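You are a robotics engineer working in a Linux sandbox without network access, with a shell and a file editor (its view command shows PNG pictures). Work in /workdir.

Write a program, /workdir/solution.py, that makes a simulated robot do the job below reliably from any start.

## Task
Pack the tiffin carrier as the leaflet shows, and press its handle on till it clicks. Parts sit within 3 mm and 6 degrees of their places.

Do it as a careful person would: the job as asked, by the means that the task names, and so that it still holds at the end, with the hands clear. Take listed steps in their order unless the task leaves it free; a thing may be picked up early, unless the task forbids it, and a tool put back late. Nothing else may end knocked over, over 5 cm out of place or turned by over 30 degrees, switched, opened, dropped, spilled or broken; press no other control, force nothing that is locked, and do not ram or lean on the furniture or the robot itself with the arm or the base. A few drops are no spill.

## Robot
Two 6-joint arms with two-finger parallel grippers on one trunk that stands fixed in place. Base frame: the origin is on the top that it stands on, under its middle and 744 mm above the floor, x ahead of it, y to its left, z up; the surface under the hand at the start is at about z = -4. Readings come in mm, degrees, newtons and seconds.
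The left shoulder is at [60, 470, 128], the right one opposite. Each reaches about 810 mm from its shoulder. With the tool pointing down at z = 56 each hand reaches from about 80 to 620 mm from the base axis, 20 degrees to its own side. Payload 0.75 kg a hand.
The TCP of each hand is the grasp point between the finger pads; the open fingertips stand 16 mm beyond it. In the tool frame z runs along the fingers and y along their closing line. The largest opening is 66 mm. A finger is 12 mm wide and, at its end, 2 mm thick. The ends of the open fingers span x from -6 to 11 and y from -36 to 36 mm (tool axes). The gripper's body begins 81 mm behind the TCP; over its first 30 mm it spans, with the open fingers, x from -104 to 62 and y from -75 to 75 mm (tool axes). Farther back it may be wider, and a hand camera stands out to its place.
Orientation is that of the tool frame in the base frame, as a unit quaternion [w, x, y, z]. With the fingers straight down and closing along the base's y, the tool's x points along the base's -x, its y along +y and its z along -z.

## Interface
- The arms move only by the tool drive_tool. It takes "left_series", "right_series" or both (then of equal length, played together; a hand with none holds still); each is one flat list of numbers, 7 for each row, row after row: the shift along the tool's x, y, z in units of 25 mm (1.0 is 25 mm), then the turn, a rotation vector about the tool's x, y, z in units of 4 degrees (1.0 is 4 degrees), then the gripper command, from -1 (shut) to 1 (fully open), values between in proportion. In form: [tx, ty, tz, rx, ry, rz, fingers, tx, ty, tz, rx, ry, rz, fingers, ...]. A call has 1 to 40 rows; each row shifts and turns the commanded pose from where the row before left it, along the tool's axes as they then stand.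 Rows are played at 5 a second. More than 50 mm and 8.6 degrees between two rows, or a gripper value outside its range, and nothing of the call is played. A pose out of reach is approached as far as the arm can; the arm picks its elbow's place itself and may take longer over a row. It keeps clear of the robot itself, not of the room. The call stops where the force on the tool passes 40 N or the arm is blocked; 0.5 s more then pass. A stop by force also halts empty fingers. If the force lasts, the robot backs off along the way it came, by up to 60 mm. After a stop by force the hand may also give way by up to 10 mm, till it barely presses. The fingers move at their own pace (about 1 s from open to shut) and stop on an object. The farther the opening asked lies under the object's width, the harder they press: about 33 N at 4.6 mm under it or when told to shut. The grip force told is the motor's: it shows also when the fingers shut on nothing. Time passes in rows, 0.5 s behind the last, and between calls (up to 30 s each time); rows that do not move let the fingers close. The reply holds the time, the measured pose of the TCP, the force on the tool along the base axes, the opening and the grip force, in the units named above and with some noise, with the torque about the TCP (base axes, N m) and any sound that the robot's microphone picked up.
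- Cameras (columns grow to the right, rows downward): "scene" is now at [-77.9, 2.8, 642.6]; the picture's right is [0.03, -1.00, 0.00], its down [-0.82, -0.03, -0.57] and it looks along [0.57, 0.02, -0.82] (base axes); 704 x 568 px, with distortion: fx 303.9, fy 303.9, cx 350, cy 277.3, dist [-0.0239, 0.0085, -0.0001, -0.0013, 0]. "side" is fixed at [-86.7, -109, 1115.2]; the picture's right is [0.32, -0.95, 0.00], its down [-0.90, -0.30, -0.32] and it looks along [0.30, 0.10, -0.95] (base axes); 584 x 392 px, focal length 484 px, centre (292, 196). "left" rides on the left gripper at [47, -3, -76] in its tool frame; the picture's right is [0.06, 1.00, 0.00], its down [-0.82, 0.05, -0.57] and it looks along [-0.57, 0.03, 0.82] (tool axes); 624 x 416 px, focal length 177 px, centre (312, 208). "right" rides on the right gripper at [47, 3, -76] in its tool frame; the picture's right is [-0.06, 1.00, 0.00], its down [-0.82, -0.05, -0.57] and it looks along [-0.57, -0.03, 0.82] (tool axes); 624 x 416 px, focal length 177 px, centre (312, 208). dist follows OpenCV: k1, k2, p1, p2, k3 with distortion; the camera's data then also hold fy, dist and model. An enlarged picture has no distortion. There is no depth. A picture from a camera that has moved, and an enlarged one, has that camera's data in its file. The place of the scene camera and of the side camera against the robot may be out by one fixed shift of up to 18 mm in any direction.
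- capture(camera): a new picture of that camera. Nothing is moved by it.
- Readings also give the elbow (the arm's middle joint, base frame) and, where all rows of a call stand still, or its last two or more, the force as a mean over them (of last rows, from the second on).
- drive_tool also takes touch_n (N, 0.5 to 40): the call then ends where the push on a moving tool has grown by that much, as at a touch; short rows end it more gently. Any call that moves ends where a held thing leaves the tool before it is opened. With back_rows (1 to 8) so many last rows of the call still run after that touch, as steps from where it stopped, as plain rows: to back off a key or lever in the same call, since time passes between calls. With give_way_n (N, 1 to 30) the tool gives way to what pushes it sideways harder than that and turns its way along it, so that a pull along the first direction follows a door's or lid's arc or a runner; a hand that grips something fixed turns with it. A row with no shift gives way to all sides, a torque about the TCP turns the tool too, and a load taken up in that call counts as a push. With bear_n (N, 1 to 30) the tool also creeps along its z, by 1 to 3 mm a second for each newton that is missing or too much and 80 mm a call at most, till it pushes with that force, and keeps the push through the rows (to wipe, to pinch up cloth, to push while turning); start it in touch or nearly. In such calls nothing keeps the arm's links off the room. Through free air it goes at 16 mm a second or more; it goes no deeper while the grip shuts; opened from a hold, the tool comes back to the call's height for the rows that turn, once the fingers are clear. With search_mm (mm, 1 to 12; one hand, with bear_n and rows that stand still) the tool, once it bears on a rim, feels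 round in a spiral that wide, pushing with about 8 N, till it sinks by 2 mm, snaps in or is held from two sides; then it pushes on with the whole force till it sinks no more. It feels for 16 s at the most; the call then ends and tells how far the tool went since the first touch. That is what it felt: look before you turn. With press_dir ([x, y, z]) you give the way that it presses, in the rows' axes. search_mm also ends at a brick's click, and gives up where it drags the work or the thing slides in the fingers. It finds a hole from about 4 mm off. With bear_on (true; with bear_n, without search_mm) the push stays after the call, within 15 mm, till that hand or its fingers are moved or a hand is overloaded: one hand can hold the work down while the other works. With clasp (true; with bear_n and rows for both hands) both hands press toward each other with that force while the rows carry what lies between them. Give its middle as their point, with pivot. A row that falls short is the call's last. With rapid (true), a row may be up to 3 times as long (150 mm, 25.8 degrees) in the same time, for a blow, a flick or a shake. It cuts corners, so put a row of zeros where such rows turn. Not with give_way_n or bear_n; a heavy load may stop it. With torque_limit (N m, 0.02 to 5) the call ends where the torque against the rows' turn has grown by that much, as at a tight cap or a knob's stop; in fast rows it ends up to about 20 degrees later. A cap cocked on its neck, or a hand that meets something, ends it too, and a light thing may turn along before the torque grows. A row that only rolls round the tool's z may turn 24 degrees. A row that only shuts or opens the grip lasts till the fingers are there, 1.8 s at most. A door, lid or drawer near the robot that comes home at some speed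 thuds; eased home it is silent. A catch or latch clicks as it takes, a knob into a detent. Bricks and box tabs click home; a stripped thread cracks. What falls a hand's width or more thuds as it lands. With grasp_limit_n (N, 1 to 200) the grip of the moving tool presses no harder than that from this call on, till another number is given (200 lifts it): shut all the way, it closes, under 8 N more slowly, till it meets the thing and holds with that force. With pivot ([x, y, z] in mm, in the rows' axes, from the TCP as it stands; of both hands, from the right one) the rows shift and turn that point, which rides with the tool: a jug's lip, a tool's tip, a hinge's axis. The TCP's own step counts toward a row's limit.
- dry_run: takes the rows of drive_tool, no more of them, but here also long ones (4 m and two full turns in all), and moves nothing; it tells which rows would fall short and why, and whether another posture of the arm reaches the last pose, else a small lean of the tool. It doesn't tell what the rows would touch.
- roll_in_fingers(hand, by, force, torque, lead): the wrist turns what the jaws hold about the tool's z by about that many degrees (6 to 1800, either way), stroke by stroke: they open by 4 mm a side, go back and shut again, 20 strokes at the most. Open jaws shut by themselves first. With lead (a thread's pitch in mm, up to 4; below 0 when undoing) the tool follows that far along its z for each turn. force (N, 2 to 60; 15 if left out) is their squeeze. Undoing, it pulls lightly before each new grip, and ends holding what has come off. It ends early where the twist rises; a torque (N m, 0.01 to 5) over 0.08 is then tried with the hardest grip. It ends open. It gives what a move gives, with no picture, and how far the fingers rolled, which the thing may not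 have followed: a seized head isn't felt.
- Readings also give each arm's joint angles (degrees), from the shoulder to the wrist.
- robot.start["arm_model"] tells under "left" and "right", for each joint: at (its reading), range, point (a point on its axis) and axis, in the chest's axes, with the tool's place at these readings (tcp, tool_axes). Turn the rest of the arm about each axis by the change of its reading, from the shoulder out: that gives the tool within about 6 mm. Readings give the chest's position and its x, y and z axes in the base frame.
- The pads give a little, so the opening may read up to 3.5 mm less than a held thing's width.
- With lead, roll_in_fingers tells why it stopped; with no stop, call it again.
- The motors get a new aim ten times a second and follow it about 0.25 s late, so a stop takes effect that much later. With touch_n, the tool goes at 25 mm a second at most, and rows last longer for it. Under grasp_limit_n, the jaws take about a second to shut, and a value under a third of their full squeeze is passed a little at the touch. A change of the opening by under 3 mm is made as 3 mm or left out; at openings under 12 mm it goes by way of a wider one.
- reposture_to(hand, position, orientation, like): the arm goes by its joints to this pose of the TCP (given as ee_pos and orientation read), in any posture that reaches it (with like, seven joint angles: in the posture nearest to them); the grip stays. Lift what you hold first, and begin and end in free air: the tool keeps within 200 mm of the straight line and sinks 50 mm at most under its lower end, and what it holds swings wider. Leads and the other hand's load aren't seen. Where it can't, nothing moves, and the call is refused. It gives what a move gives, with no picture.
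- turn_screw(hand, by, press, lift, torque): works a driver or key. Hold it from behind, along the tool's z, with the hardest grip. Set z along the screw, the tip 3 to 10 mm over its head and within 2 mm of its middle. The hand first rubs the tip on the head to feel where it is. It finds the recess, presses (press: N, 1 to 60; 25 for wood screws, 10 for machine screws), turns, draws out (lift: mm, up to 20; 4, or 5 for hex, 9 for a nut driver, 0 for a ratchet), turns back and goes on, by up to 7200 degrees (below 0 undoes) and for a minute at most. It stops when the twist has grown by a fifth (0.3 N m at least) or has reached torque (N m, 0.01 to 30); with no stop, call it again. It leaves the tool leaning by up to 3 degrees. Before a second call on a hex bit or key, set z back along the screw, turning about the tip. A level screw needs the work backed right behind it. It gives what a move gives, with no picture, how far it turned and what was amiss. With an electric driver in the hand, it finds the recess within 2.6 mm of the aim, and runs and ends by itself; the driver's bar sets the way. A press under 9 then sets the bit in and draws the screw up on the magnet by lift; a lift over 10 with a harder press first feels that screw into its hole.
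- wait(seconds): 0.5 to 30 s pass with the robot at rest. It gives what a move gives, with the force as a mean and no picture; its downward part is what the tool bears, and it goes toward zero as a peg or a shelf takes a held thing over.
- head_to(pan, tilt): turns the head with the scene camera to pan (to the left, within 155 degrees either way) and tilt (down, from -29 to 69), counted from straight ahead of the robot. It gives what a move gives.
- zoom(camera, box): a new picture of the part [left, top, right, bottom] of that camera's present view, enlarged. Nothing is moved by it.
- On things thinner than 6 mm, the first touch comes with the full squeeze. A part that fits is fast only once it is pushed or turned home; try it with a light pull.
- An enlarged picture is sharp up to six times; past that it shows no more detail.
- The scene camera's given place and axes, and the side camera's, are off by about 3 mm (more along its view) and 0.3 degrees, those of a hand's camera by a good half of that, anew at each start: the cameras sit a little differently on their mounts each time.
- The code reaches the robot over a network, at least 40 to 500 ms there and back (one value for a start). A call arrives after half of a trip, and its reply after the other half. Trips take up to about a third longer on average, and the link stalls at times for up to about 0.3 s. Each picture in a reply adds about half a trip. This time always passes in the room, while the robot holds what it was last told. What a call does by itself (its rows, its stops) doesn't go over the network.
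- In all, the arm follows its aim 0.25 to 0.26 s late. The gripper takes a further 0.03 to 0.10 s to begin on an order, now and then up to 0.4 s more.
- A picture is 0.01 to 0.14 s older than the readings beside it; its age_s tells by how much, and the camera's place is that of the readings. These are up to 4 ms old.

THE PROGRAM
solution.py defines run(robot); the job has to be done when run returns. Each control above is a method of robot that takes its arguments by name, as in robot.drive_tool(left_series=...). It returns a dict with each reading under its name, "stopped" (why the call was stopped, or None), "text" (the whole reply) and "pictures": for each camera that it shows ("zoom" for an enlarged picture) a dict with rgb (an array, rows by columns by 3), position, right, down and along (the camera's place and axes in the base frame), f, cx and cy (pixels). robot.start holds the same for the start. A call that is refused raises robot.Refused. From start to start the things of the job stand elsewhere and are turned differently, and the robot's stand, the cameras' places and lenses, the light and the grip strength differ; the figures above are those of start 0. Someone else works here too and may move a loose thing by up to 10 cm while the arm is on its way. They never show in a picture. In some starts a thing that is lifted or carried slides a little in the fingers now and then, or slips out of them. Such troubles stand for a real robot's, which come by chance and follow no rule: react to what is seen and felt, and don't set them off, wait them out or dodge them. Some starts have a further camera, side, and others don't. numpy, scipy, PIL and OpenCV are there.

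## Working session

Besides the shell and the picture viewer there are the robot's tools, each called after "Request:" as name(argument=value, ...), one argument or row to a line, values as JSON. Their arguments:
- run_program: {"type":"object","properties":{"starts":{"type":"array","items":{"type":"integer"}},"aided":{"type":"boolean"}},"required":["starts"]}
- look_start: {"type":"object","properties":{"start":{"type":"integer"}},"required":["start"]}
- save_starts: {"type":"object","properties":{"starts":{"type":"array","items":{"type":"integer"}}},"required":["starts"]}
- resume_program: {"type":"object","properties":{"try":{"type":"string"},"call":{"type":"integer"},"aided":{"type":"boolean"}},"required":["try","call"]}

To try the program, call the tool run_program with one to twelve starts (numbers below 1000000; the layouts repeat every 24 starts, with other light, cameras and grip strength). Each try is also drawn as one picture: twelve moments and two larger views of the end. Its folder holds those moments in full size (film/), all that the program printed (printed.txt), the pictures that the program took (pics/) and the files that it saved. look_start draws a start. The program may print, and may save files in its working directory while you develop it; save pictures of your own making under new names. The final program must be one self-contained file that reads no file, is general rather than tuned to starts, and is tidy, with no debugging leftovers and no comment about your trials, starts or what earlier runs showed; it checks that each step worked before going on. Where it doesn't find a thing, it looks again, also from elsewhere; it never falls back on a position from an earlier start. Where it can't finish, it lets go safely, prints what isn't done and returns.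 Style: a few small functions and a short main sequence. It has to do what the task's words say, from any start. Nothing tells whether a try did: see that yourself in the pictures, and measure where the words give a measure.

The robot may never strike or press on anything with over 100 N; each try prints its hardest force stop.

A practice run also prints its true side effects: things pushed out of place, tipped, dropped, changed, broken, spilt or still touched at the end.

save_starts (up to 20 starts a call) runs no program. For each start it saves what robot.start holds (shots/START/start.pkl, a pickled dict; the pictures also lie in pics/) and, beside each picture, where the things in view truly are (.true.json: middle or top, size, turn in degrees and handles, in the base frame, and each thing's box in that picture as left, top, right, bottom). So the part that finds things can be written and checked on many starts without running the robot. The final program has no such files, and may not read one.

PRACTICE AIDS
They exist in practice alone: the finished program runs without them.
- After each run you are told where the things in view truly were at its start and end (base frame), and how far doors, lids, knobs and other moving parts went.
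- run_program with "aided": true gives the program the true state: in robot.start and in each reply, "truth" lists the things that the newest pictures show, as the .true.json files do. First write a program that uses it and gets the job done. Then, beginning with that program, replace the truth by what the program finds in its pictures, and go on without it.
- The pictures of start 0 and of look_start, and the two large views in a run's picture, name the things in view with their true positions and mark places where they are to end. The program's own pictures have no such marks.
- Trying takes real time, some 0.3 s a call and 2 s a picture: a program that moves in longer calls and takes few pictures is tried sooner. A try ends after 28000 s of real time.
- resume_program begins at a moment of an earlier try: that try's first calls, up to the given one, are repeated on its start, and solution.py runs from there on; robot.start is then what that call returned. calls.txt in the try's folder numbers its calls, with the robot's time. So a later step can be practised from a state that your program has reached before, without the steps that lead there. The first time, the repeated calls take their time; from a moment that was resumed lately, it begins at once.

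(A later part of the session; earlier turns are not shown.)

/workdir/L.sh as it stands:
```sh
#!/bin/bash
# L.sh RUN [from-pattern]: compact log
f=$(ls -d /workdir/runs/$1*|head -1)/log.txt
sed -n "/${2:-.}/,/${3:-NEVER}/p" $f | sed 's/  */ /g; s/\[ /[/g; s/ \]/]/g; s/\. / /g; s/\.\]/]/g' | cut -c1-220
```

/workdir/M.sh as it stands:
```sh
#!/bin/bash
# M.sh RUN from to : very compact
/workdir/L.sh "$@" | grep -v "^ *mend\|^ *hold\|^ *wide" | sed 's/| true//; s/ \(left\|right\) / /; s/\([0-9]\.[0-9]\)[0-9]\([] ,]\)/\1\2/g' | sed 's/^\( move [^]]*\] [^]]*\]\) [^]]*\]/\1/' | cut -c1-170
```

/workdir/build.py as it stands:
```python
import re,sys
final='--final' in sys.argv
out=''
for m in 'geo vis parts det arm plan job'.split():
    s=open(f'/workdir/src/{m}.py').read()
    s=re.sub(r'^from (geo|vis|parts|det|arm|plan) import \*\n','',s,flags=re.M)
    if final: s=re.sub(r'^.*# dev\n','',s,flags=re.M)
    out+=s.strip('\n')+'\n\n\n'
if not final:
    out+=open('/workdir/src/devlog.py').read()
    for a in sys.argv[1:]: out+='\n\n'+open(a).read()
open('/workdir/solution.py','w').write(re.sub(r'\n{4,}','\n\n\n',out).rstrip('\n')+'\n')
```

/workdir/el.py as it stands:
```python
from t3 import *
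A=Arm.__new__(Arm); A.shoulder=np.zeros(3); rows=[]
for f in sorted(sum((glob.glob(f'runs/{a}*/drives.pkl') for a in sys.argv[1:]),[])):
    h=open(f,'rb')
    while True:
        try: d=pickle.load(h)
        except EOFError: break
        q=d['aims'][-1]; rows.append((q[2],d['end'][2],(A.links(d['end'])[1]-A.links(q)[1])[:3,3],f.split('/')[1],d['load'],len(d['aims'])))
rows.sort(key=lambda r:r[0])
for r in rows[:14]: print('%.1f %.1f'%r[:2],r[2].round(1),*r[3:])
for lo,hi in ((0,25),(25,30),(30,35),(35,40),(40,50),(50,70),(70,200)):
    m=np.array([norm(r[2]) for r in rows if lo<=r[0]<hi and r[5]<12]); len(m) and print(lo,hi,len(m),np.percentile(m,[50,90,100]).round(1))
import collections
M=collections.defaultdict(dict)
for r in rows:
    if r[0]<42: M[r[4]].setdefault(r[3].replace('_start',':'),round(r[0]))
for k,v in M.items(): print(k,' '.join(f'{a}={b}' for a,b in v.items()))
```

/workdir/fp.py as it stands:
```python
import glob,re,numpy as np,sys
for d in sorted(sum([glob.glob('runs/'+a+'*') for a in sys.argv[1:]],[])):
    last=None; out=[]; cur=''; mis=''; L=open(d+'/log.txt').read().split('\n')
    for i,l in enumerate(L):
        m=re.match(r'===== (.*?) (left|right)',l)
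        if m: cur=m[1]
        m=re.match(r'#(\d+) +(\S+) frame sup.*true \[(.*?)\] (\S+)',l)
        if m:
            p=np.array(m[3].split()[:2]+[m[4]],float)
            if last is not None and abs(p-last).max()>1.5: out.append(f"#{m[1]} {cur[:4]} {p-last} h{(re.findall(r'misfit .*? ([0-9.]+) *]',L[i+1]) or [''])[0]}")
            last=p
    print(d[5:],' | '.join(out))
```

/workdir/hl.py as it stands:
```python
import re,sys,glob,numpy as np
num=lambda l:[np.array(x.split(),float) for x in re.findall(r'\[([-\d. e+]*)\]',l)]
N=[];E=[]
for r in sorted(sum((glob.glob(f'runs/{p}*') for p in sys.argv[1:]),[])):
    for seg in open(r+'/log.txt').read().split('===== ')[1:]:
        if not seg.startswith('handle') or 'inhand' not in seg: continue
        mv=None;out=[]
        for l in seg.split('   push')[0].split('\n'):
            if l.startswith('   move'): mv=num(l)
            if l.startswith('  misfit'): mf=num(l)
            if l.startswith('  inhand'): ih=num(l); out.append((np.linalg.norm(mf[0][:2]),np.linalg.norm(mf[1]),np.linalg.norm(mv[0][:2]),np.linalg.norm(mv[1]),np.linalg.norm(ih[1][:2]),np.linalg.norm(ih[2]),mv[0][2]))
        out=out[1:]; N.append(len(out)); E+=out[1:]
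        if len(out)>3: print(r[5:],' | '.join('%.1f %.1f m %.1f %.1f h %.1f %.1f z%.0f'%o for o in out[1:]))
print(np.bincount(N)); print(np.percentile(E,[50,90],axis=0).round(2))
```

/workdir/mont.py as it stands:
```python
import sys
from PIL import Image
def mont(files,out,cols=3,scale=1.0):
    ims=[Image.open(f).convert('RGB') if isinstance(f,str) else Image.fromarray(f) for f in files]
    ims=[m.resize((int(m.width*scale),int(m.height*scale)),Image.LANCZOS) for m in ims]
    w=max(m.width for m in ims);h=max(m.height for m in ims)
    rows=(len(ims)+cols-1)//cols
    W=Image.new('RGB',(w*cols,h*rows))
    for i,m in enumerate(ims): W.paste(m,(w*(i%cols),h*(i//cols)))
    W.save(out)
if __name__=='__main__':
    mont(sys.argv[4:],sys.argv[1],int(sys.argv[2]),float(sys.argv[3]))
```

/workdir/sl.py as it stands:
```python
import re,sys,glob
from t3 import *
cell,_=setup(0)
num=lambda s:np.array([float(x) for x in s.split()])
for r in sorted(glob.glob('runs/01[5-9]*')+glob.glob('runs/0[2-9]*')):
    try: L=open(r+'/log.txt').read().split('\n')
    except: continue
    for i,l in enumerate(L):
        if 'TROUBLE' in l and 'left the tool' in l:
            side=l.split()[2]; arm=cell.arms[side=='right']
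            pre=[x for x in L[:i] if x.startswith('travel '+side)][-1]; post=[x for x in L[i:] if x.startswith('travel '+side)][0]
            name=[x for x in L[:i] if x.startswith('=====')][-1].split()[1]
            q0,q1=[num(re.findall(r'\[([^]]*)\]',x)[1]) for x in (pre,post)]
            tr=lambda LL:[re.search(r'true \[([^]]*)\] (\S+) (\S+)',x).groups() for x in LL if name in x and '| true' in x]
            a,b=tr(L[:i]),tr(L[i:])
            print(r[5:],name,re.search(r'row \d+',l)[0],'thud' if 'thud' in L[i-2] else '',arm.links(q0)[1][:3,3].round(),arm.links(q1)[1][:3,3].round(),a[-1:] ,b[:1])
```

Request:
run_program(
  starts=[123,42,114,37,59,53,121,110],
  aided=true,
)

```text
start 123: the program ran to its end; ended at 747 s after 408 calls; force stops 0; side effects: none; picture: runs/028_start123/film.png
truly, at the start (base frame, mm): tiffin frame middle [380.0, -71.0, 126.0], turned -83.0 degrees; yellow tiffin pot middle [292.0, -484.0, 34.0], turned 177.0 degrees; green tiffin pot middle [450.0, 180.0, 34.0], turned -109.0 degrees; blue tiffin pot middle [433.0, -374.0, 34.0], turned 99.0 degrees; pink tiffin pot middle [337.0, 358.0, 34.0], turned -109.0 degrees; chilli sauce cup middle [493.0, 312.0, 23.0], turned 168.0 degrees; tiffin lid middle [203.0, -255.0, 24.0], turned 46.0 degrees; carrying handle middle [297.0, 213.0, 34.0], turned -19.0 degrees; tiffin parts board middle [391.0, 270.0, 1.0], turned -109.0 degrees; tiffin leaflet middle [618.0, -61.0, 128.0], turned -93.0 degrees; tiffin parts board middle [323.0, -367.0, 1.0], turned -83.0 degrees
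truly, at the end (base frame, mm): tiffin frame middle [381.0, -71.0, 126.0], turned -84.0 degrees; yellow tiffin pot middle [381.0, -72.0, 29.0], turned -83.0 degrees; green tiffin pot middle [381.0, -72.0, 79.0], turned -84.0 degrees; blue tiffin pot middle [382.0, -71.0, 129.0], turned 97.0 degrees; pink tiffin pot middle [381.0, -72.0, 179.0], turned -84.0 degrees; chilli sauce cup middle [382.0, -72.0, 180.0], turned -52.0 degrees; tiffin lid middle [380.0, -72.0, 219.0], turned -97.0 degrees; carrying handle middle [381.0, -71.0, 267.0], turned -83.0 degrees; tiffin parts board middle [323.0, -367.0, 1.0], turned -83.0 degrees; tiffin parts board middle [391.0, 270.0, 1.0], turned -109.0 degrees
Setback: the right arm was stopped: stopped in row 10 (right hand): the held thing left the tool; the commanded pose is now the measured one
Setback: the right arm was stopped: stopped in row 8 (right hand): the held thing left the tool; the commanded pose is now the measured one
The tiffin carrier is packed, and its handle has clicked.

start 42: the program ran to its end; ended at 619 s after 403 calls; force stops 0; side effects: none; picture: runs/028_start42/film.png
truly, at the start (base frame, mm): tiffin frame middle [409.0, -67.0, 127.0], turned -80.0 degrees; yellow tiffin pot middle [411.0, -481.0, 35.0], turned 168.0 degrees; green tiffin pot middle [417.0, 157.0, 35.0], turned -111.0 degrees; blue tiffin pot middle [440.0, -287.0, 35.0], turned -68.0 degrees; pink tiffin pot middle [298.0, 358.0, 35.0], turned 41.0 degrees; chilli sauce cup middle [432.0, 279.0, 23.0], turned 32.0 degrees; tiffin lid middle [195.0, -303.0, 24.0], turned -44.0 degrees; carrying handle middle [266.0, 195.0, 35.0], turned -21.0 degrees; tiffin parts board middle [362.0, 248.0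, 1.0], turned -111.0 degrees; tiffin leaflet middle [621.0, -62.0, 129.0], turned -93.0 degrees; tiffin parts board middle [384.0, -375.0, 1.0], turned -68.0 degrees
truly, at the end (base frame, mm): tiffin frame middle [410.0, -67.0, 127.0], turned -82.0 degrees; yellow tiffin pot middle [410.0, -68.0, 30.0], turned 98.0 degrees; green tiffin pot middle [411.0, -67.0, 80.0], turned -82.0 degrees; blue tiffin pot middle [411.0, -66.0, 130.0], turned -82.0 degrees; pink tiffin pot middle [411.0, -67.0, 180.0], turned 98.0 degrees; chilli sauce cup middle [411.0, -67.0, 180.0], turned -107.0 degrees; tiffin lid middle [410.0, -67.0, 219.0], turned 174.0 degrees; carrying handle middle [410.0, -67.0, 268.0], turned -82.0 degrees; tiffin parts board middle [384.0, -375.0, 1.0], turned -68.0 degrees; tiffin parts board middle [362.0, 248.0, 1.0], turned -111.0 degrees
The tiffin carrier is packed, and its handle has clicked.

start 114: the program ran to its end; ended at 551 s after 373 calls; force stops 0; side effects: none; picture: runs/028_start114/film.png
truly, at the start (base frame, mm): tiffin frame middle [409.0, -67.0, 128.0], turned -80.0 degrees; yellow tiffin pot middle [412.0, -481.0, 36.0], turned 168.0 degrees; green tiffin pot middle [417.0, 157.0, 36.0], turned -111.0 degrees; blue tiffin pot middle [440.0, -287.0, 36.0], turned -68.0 degrees; pink tiffin pot middle [297.0, 358.0, 36.0], turned 41.0 degrees; chilli sauce cup middle [432.0, 279.0, 25.0], turned 32.0 degrees; tiffin lid middle [195.0, -302.0, 26.0], turned -44.0 degrees; carrying handle middle [265.0, 195.0, 36.0], turned -21.0 degrees; tiffin parts board middle [362.0, 248.0, 3.0], turned -111.0 degrees; tiffin leaflet middle [621.0, -61.0, 130.0], turned -93.0 degrees; tiffin parts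 board middle [384.0, -375.0, 3.0], turned -68.0 degrees
truly, at the end (base frame, mm): tiffin frame middle [409.0, -66.0, 128.0], turned -80.0 degrees; yellow tiffin pot middle [409.0, -65.0, 31.0], turned 100.0 degrees; green tiffin pot middle [409.0, -67.0, 81.0], turned -80.0 degrees; blue tiffin pot middle [409.0, -67.0, 131.0], turned -80.0 degrees; pink tiffin pot middle [409.0, -67.0, 181.0], turned 100.0 degrees; chilli sauce cup middle [409.0, -65.0, 181.0], turned 76.0 degrees; tiffin lid middle [410.0, -67.0, 220.0], turned 6.0 degrees; carrying handle middle [409.0, -66.0, 269.0], turned -80.0 degrees; tiffin parts board middle [384.0, -375.0, 3.0], turned -68.0 degrees; tiffin parts board middle [362.0, 248.0, 3.0], turned -111.0 degrees
The tiffin carrier is packed, and its handle has clicked.

start 37: the program ran to its end; ended at 627 s after 389 calls; force stops 0; side effects: none; picture: runs/028_start37/film.png
truly, at the start (base frame, mm): tiffin frame middle [402.0, -83.0, 123.0], turned -93.0 degrees; yellow tiffin pot middle [260.0, -521.0, 31.0], turned 133.0 degrees; green tiffin pot middle [419.0, 140.0, 31.0], turned -103.0 degrees; blue tiffin pot middle [445.0, -352.0, 31.0], turned 7.0 degrees; pink tiffin pot middle [265.0, 334.0, 31.0], turned 102.0 degrees; chilli sauce cup middle [446.0, 282.0, 19.0], turned 32.0 degrees; tiffin lid middle [125.0, -294.0, 16.0], turned -91.0 degrees; carrying handle middle [264.0, 156.0, 31.0], turned -13.0 degrees; tiffin parts board middle [351.0, 223.0, -3.0], turned -103.0 degrees; tiffin parts board middle [341.0, -370.0, -3.0], turned -76.0 degrees; tiffin leaflet middle [614.0, -53.0, 125.0], turned -90.0 degrees
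truly, at the end (base frame, mm): tiffin frame middle [402.0, -82.0, 123.0], turned -94.0 degrees; yellow tiffin pot middle [404.0, -82.0, 26.0], turned -94.0 degrees; green tiffin pot middle [403.0, -82.0, 76.0], turned -94.0 degrees; blue tiffin pot middle [404.0, -81.0, 126.0], turned 86.0 degrees; pink tiffin pot middle [403.0, -82.0, 176.0], turned 86.0 degrees; chilli sauce cup middle [403.0, -82.0, 176.0], turned 30.0 degrees; tiffin lid middle [402.0, -83.0, 215.0], turned 87.0 degrees; carrying handle middle [402.0, -82.0, 264.0], turned 87.0 degrees; tiffin parts board middle [341.0, -370.0, -3.0], turned -76.0 degrees; tiffin parts board middle [351.0, 223.0, -3.0], turned -103.0 degrees
The tiffin carrier is packed, and its handle has clicked.

start 59: the program ran to its end; ended at 624 s after 362 calls; force stops 0; side effects: none; picture: runs/028_start59/film.png
truly, at the start (base frame, mm): tiffin frame middle [355.0, -95.0, 122.0], turned -97.0 degrees; yellow tiffin pot middle [254.0, -498.0, 30.0], turned 49.0 degrees; green tiffin pot middle [401.0, 122.0, 30.0], turned -101.0 degrees; blue tiffin pot middle [392.0, -299.0, 30.0], turned -82.0 degrees; pink tiffin pot middle [238.0, 319.0, 30.0], turned 71.0 degrees; chilli sauce cup middle [398.0, 239.0, 18.0], turned -124.0 degrees; tiffin lid middle [220.0, -307.0, 19.0], turned 167.0 degrees; carrying handle middle [245.0, 131.0, 30.0], turned -11.0 degrees; tiffin parts board middle [329.0, 202.0, -4.0], turned -101.0 degrees; tiffin parts board middle [317.0, -371.0, -4.0], turned -82.0 degrees; tiffin leaflet middle [589.0, -66.0, 124.0], turned -89.0 degrees
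truly, at the end (base frame, mm): tiffin frame middle [357.0, -94.0, 122.0], turned -92.0 degrees; yellow tiffin pot middle [357.0, -93.0, 25.0], turned -92.0 degrees; green tiffin pot middle [357.0, -95.0, 75.0], turned -92.0 degrees; blue tiffin pot middle [357.0, -93.0, 125.0], turned -92.0 degrees; pink tiffin pot middle [358.0, -94.0, 175.0], turned -92.0 degrees; chilli sauce cup middle [357.0, -94.0, 175.0], turned 83.0 degrees; tiffin lid middle [357.0, -95.0, 214.0], turned -135.0 degrees; carrying handle middle [357.0, -94.0, 263.0], turned 88.0 degrees; tiffin parts board middle [317.0, -371.0, -4.0], turned -82.0 degrees; tiffin parts board middle [330.0, 202.0, -4.0], turned -101.0 degrees
The tiffin carrier is packed, and its handle has clicked.

start 53: the program ran to its end; ended at 838 s after 466 calls; force stops 0; side effects: none; picture: runs/028_start53/film.png
truly, at the start (base frame, mm): tiffin frame middle [371.0, -80.0, 129.0], turned -91.0 degrees; yellow tiffin pot middle [248.0, -477.0, 37.0], turned -65.0 degrees; green tiffin pot middle [451.0, 145.0, 37.0], turned -104.0 degrees; blue tiffin pot middle [410.0, -371.0, 37.0], turned 140.0 degrees; pink tiffin pot middle [535.0, 317.0, 37.0], turned -89.0 degrees; chilli sauce cup middle [490.0, 2.0, 15.0], turned -87.0 degrees; tiffin lid middle [200.0, -252.0, 26.0], turned 13.0 degrees; carrying handle middle [296.0, 163.0, 37.0], turned -14.0 degrees; tiffin parts board middle [384.0, 228.0, 3.0], turned -104.0 degrees; tiffin parts board middle [351.0, -348.0, 3.0], turned -80.0 degrees; tiffin leaflet middle [621.0, -85.0, 131.0], turned -91.0 degrees
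truly, at the end (base frame, mm): tiffin frame middle [373.0, -77.0, 129.0], turned -90.0 degrees; yellow tiffin pot middle [373.0, -77.0, 32.0], turned 90.0 degrees; green tiffin pot middle [374.0, -78.0, 82.0], turned -91.0 degrees; blue tiffin pot middle [374.0, -78.0, 132.0], turned 90.0 degrees; pink tiffin pot middle [374.0, -79.0, 182.0], turned -91.0 degrees; chilli sauce cup middle [374.0, -78.0, 182.0], turned -58.0 degrees; tiffin lid middle [374.0, -79.0, 221.0], turned -24.0 degrees; carrying handle middle [373.0, -77.0, 270.0], turned -90.0 degrees; tiffin parts board middle [351.0, -348.0, 3.0], turned -80.0 degrees; tiffin parts board middle [384.0, 228.0, 3.0], turned -104.0 degrees
Setback: the right arm was stopped: stopped in row 11 (right hand): the held thing left the tool; the commanded pose is now the measured one
The tiffin carrier is packed, and its handle has clicked.

start 121: the program ran to its end; ended at 603 s after 366 calls; force stops 0; side effects: none; picture: runs/028_start121/film.png
truly, at the start (base frame, mm): tiffin frame middle [380.0, 15.0, 121.0], turned -91.0 degrees; yellow tiffin pot middle [272.0, -433.0, 29.0], turned 4.0 degrees; green tiffin pot middle [414.0, 226.0, 29.0], turned -95.0 degrees; blue tiffin pot middle [357.0, -154.0, 29.0], turned -74.0 degrees; pink tiffin pot middle [228.0, 433.0, 29.0], turned 66.0 degrees; chilli sauce cup middle [431.0, 391.0, 18.0], turned -52.0 degrees; tiffin lid middle [165.0, -149.0, 15.0], turned -111.0 degrees; carrying handle middle [258.0, 221.0, 29.0], turned -5.0 degrees; tiffin parts board middle [336.0, 299.0, -4.0], turned -95.0 degrees; tiffin parts board middle [363.0, -261.0, -4.0], turned -72.0 degrees; tiffin leaflet middle [604.0, 38.0, 123.0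], turned -86.0 degrees
truly, at the end (base frame, mm): tiffin frame middle [380.0, 15.0, 121.0], turned -91.0 degrees; yellow tiffin pot middle [381.0, 15.0, 24.0], turned 89.0 degrees; green tiffin pot middle [381.0, 15.0, 74.0], turned -91.0 degrees; blue tiffin pot middle [381.0, 16.0, 124.0], turned -91.0 degrees; pink tiffin pot middle [381.0, 14.0, 174.0], turned -91.0 degrees; chilli sauce cup middle [381.0, 14.0, 175.0], turned -173.0 degrees; tiffin lid middle [381.0, 15.0, 214.0], turned 128.0 degrees; carrying handle middle [380.0, 15.0, 262.0], turned -91.0 degrees; tiffin parts board middle [336.0, 299.0, -4.0], turned -95.0 degrees; tiffin parts board middle [363.0, -261.0, -4.0], turned -72.0 degrees
Setback: the green pot is not where it was
The tiffin carrier is packed, and its handle has clicked.

start 110: the program ran to its end; ended at 768 s after 404 calls; force stops 0; side effects: none; picture: runs/028_start110/film.png
truly, at the start (base frame, mm): tiffin frame middle [384.0, -11.0, 124.0], turned -103.0 degrees; yellow tiffin pot middle [312.0, -366.0, 32.0], turned 176.0 degrees; green tiffin pot middle [464.0, 212.0, 32.0], turned -107.0 degrees; blue tiffin pot middle [340.0, -190.0, 32.0], turned 65.0 degrees; pink tiffin pot middle [306.0, 424.0, 32.0], turned -3.0 degrees; chilli sauce cup middle [555.0, 340.0, 21.0], turned -47.0 degrees; tiffin lid middle [178.0, -190.0, 22.0], turned -34.0 degrees; carrying handle middle [310.0, 238.0, 32.0], turned -17.0 degrees; tiffin parts board middle [402.0, 299.0, -1.0], turned -107.0 degrees; tiffin parts board middle [318.0, -251.0, -1.0], turned -96.0 degrees; tiffin leaflet middle [639.0, 5.0, 126.0], turned -95.0 degrees
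truly, at the end (base frame, mm): tiffin frame middle [385.0, -10.0, 124.0], turned -103.0 degrees; yellow tiffin pot middle [384.0, -11.0, 27.0], turned 77.0 degrees; green tiffin pot middle [385.0, -11.0, 77.0], turned -103.0 degrees; blue tiffin pot middle [385.0, -10.0, 127.0], turned 77.0 degrees; pink tiffin pot middle [385.0, -11.0, 177.0], turned -103.0 degrees; chilli sauce cup middle [385.0, -12.0, 177.0], turned -29.0 degrees; tiffin lid middle [385.0, -11.0, 216.0], turned -167.0 degrees; carrying handle middle [385.0, -10.0, 265.0], turned -104.0 degrees; tiffin parts board middle [402.0, 299.0, -1.0], turned -107.0 degrees; tiffin parts board middle [318.0, -251.0, -1.0], turned -96.0 degrees
Setback: the left arm was stopped: stopped in row 9 (left hand): the held thing left the tool; the commanded pose is now the measured one
The tiffin carrier is packed, and its handle has clicked.
```

```bash
cd /workdir; export OMP_NUM_THREADS=1; python3 fp.py 028 | cut -c1-170; python3 el.py 028 | tail -12 | cut -c1-150; python3 sl.py | grep ^028 | sed 's/  */ /g'; python3 hl.py 028 | tail -3; for r in 028_start59 023_start59 021_start59; do grep "===== yel" runs/$r/log.txt; done
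```

```text
028_start110 
028_start114 
028_start121 
028_start123 
028_start37 
028_start42 #53 gree [ 1. -1. -2.] h122.84
028_start53 #31 yell [1. 2. 0.] h132.12
028_start59 #29 yell [1. 1. 4.] h131.12
36.0 36.4 [-0.1 -0.  -2.2] 028_start53 sauce cup 13
25 30 8 [3.3 5.  5.2]
30 35 5 [2.9 4.2 4.4]
35 40 41 [2.6 4.6 6.2]
40 50 89 [1.8 3.8 7.3]
50 70 265 [ 2.   5.3 18.6]
70 200 459 [1.5 2.9 7.4]
green pot 028:123=26 028:42=37 028:53=37 028:114=37 028:59=39
sauce cup 028:53=36
pink pot 028:53=37 028:123=38 028:59=39 028:110=40 028:37=40
blue pot 028:121=42
handle 028:37=42
028_start110 green row 9 [331. 464. 294.] [391. 223. 180.] [('464. 212. 32.', '-107.0', '0')] [('451. 207. 32.', '-108.0', '0')]
028_start123 blue row 10 [ 332. -473. 300.] [ 358. -373. 190.] [(' 433. -374. 34.', '99.0', '0')] [(' 438. -368. 34.', '111.0', '0')]
028_start123 blue row 8 [ 330. -478. 304.] [ 363. -388. 166.] [(' 438. -368. 34.', '111.0', '0')] [(' 437. -370. 34.', '114.0', '0')]
028_start53 lid row 11 thud [ 199. -256. 128.] [ 248. -247. 287.] [(' 200. -252. 26.', '13.0', '0')] [(' 226. -204. 23.', '-3.0', '8')]
[0 4 1 2 1]
[[1.   0.28 1.16 0.24 0.24 0.14 0.43]
 [1.35 0.4  1.39 0.39 0.3  0.19 2.51]]
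===== yellow pot right 0.43 lean 36.0 [-36.06 -39.9   -3.87] up False
===== yellow pot right 0.5 lean 36.0 [-36.06 -39.9   -3.87] up False
===== yellow pot right 0.51 lean 36.0 [-36.41 -39.51  -1.  ] up False
```

```bash
cd /workdir && ./M.sh 028_start59 "^#26 " "^#33 " | cut -c1-130; echo; ./M.sh 028_start53 "^#28 " "^#33 " | cut -c1-130; echo; ./M.sh 028_start123 "===== green" "===== blue" | grep "=====\|misfit\|inhand" | head -9 | cut -c1-130; python3 fp.py 016 017 018 019 021 | grep "#" | cut -c1-120; python3 mont.py a.png 2 0.9 runs/028_start59/ov_02[68].jpg runs/028_start53/ov_028.jpg runs/028_start53/ov_030.jpg
```

```text
#26 track yellow pot sup 0.6 [(197, 0.69)]  [355 -94 156] -97.0 0 err [-1 -10.4 -8.9] 0.2
#27 base frame sup 0.6 [(195, 0.67), (554, 0.69)] [0.1 0.0 -0] [-0 0 -0.0]  [355 -95 122] -97.0 0 err [-1.3 -10 -8] 0.2
 misfit [0.6 0.0 192.0] [-0.1 0.1 0.0]
 inhand [-34.2 -40.7 -6.5] [0.5 0.6 -0.1] [0.0 -0.2 0.0]
 move [-0.0 1.3 3.2] [0.2 -0.3 0.4] [1.2, 1.9, 2.5]
 move [-0.5 -0.5 -1.3] [-0.1 0.0 -0.0] [-1.8, -2.3, -0.5]
#28 track yellow pot sup 0.5 [(173, 0.56)]  [355 -94 95] -93.0 0 err [-1 -10.2 -8.8] -2.3
#29 base frame sup 0.7 [(220, 0.79), (594, 0.69)] [1.0 1.3 -0] [0.0 -0.0 3.4]  [356 -94 122] -93.0 0 err [-1.3 -9.6 -8] -0.3
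 misfit [-0.3 0.6 131.1] [-0.2 0.5 -1.9]
 inhand [-33.6 -40.6 -4.2] [0.9 1.6 -1.9] [-0.4 -0.2 1.5]
 move [0.3 0.1 -1.5] [0.0 0.1 -0.4] [4.6, 12.9, -3.5]
#30 track yellow pot sup 0.6 [(179, 0.69)]  [356 -93 96] -91.0 1 err [-1.4 -10.5 -8.1] 0.1
#31 base frame sup 0.7 [(234, 0.79), (597, 0.7)] [0.0 -0.0 -0] [0.0 -0 1]  [356 -94 122] -92.0 0 err [-1.2 -9.7 -8] -0.3
 misfit [0.0 -0.1 132.8] [0.3 -0.1 1.4]
 inhand [-35.4 -39.1 -4.6] [0.1 0.1 0.2] [0.1 0.1 2.8]
 move [1.8 0.0 3.5] [0.1 -0.4 0.2] [0.7, 1.9, 2.5]
 move [0.3 -0.5 -0.2] [0.1 0.0 0.1] [2.0, 1.6, 1.5]
#32 track yellow pot sup 0.6 [(182, 0.7)]  [357 -93 39] -92.0 0 err [-2.1 -9.7 -8.3] -0.2
#33 base frame sup 0.6 [(295, 0.69), (580, 0.7)] [1 -0.2 -0.0] [0 -0 0.4]  [357 -94 122] -92.0 0 err [-1.2 -9.9 -8] 0.1

#28 track yellow pot sup 0.6 [(208, 0.7)]  [371 -80 163] 88.0 0 err [8.9 2 2] 0.1
#29 base frame sup 0.7 [(207, 0.69), (626, 0.71)] [0.0 -0.0 -0] [-0 -0 0]  [371 -79 129] -92.0 0 err [8.6 2.6 2.4] 0.3
 misfit [-1.2 -0.2 192.6] [-0.1 0.2 -0.1]
 inhand [37.7 35.6 0.9] [-0.0 -0.3 -0.0] [-0.1 -0.0 -0.0]
 move [0.5 -0.2 3.1] [-0.1 -0.1 -0.1] [-1.2, 0.9, 3.0]
 move [0.3 0.3 -0.3] [0.3 0.1 -0.1] [-1.0, 0.3, 3.6]
#30 track yellow pot sup 0.6 [(207, 0.67)]  [373 -76 103] 89.0 3 err [8 2 1.5] 0.1
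#31 base frame sup 0.7 [(241, 0.72), (520, 0.7)] [0.1 1.5 0.0] [0 -0 0.1]  [372 -77 129] -92.0 0 err [7.8 2.1 2.4] 0.4
 misfit [-0.7 -0.5 132.1] [-1.2 -3.1 0.6]
 inhand [38.0 35.3 1.5] [0.4 0.4 -1.5] [2.7 -1.4 0.9]
 move [-0.0 -1.5 -2.0] [0.0 0.0 -0.0] [-5.5, -11.1, -4.2]
 move [-0.5 0.0 -1.1] [0.0 0.0 0.0] [-5.3, -11.2, -4.7]
#32 track yellow pot sup 0.6 [(194, 0.64)]  [371 -77 104] 88.0 0 err [8.1 2.4 1.6] 0.5
#33 base frame sup 0.7 [(233, 0.72), (505, 0.7)] [0.0 0.0 0] [0 -0 0.0]  [372 -77 129] -92.0 0 err [7.8 2.2 2.4] 0.5

===== green pot 0.5 lean 54.0 [-38.4 37.3 3.2] up True
 misfit [-7.1 -5.2 339.7] [3.0 -2.5 -27.6]
 inhand [-40.9 35.7 7.3] [3.0 -3.9 -3.6] [-4.1 -2.7 -7.3]
 misfit [-2.5 -2.4 320.8] [1.7 -2.7 -13.1]
 inhand [-40.1 35.3 7.5] [-0.3 -0.7 -0.0] [0.1 -0.0 -0.1]
 misfit [-2.0 -0.7 292.4] [1.6 -3.2 -2.0]
 inhand [-40.5 35.2 7.6] [-0.2 0.4 -0.0] [0.0 -0.0 0.1]
 misfit [1.1 1.0 248.2] [-0.1 0.1 -0.1]
 inhand [-39.6 35.4 9.6] [0.4 -0.9 -2.0] [0.0 0.1 -0.1]
016_start27 #155 lid [ 3. -2. -2.] h219.73 | #157 lid [ 5. -3. -5.] h221.74
016_start47 #60 gree [-2. -5.  1.] h287.63 | #62 gree [0. 3. 0.] h286.27 | #64 gree [-3.  1. -2.] h289.94
017_start31 #33 yell [0. 2. 0.] h65.55
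017_start42 #47 gree [ 0. -2.  0.] h287.08 | #49 gree [ 8. 13. 11.] h | #50 gree [0. 2. 1.] h
018_start24 #33 yell [2. 2. 0.] h64.09
019_start20 #31 yell [1. 1. 2.] h75.99 | #35 yell [2. 1. 0.] h64. | #39 yell [2. 1. 0.] h61.38
021_start55 #33 yell [0. 2. 0.] h65.6
```

View /workdir/a.png

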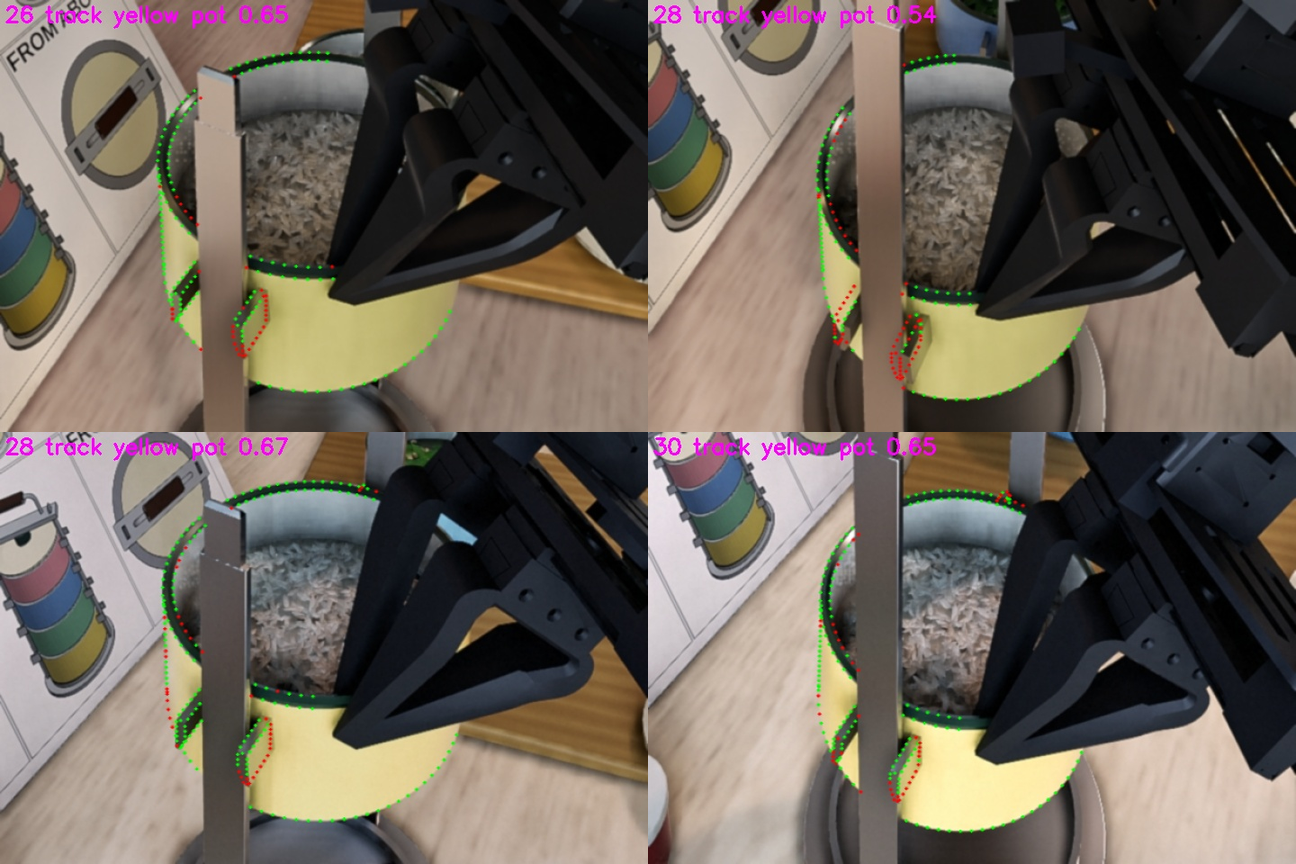

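```bash
cd /workdir && export OMP_NUM_THREADS=1 && python3 build.py --final && awk 'length>120' solution.py | wc -l; grep -nE 'show\(|TRUTH|Counting|# dev|pickle|open\(' solution.py; python3 -c "import solution; print('ok')"; wc solution.py
```

```text
0
ok
 1314  7852 61808 solution.py
```

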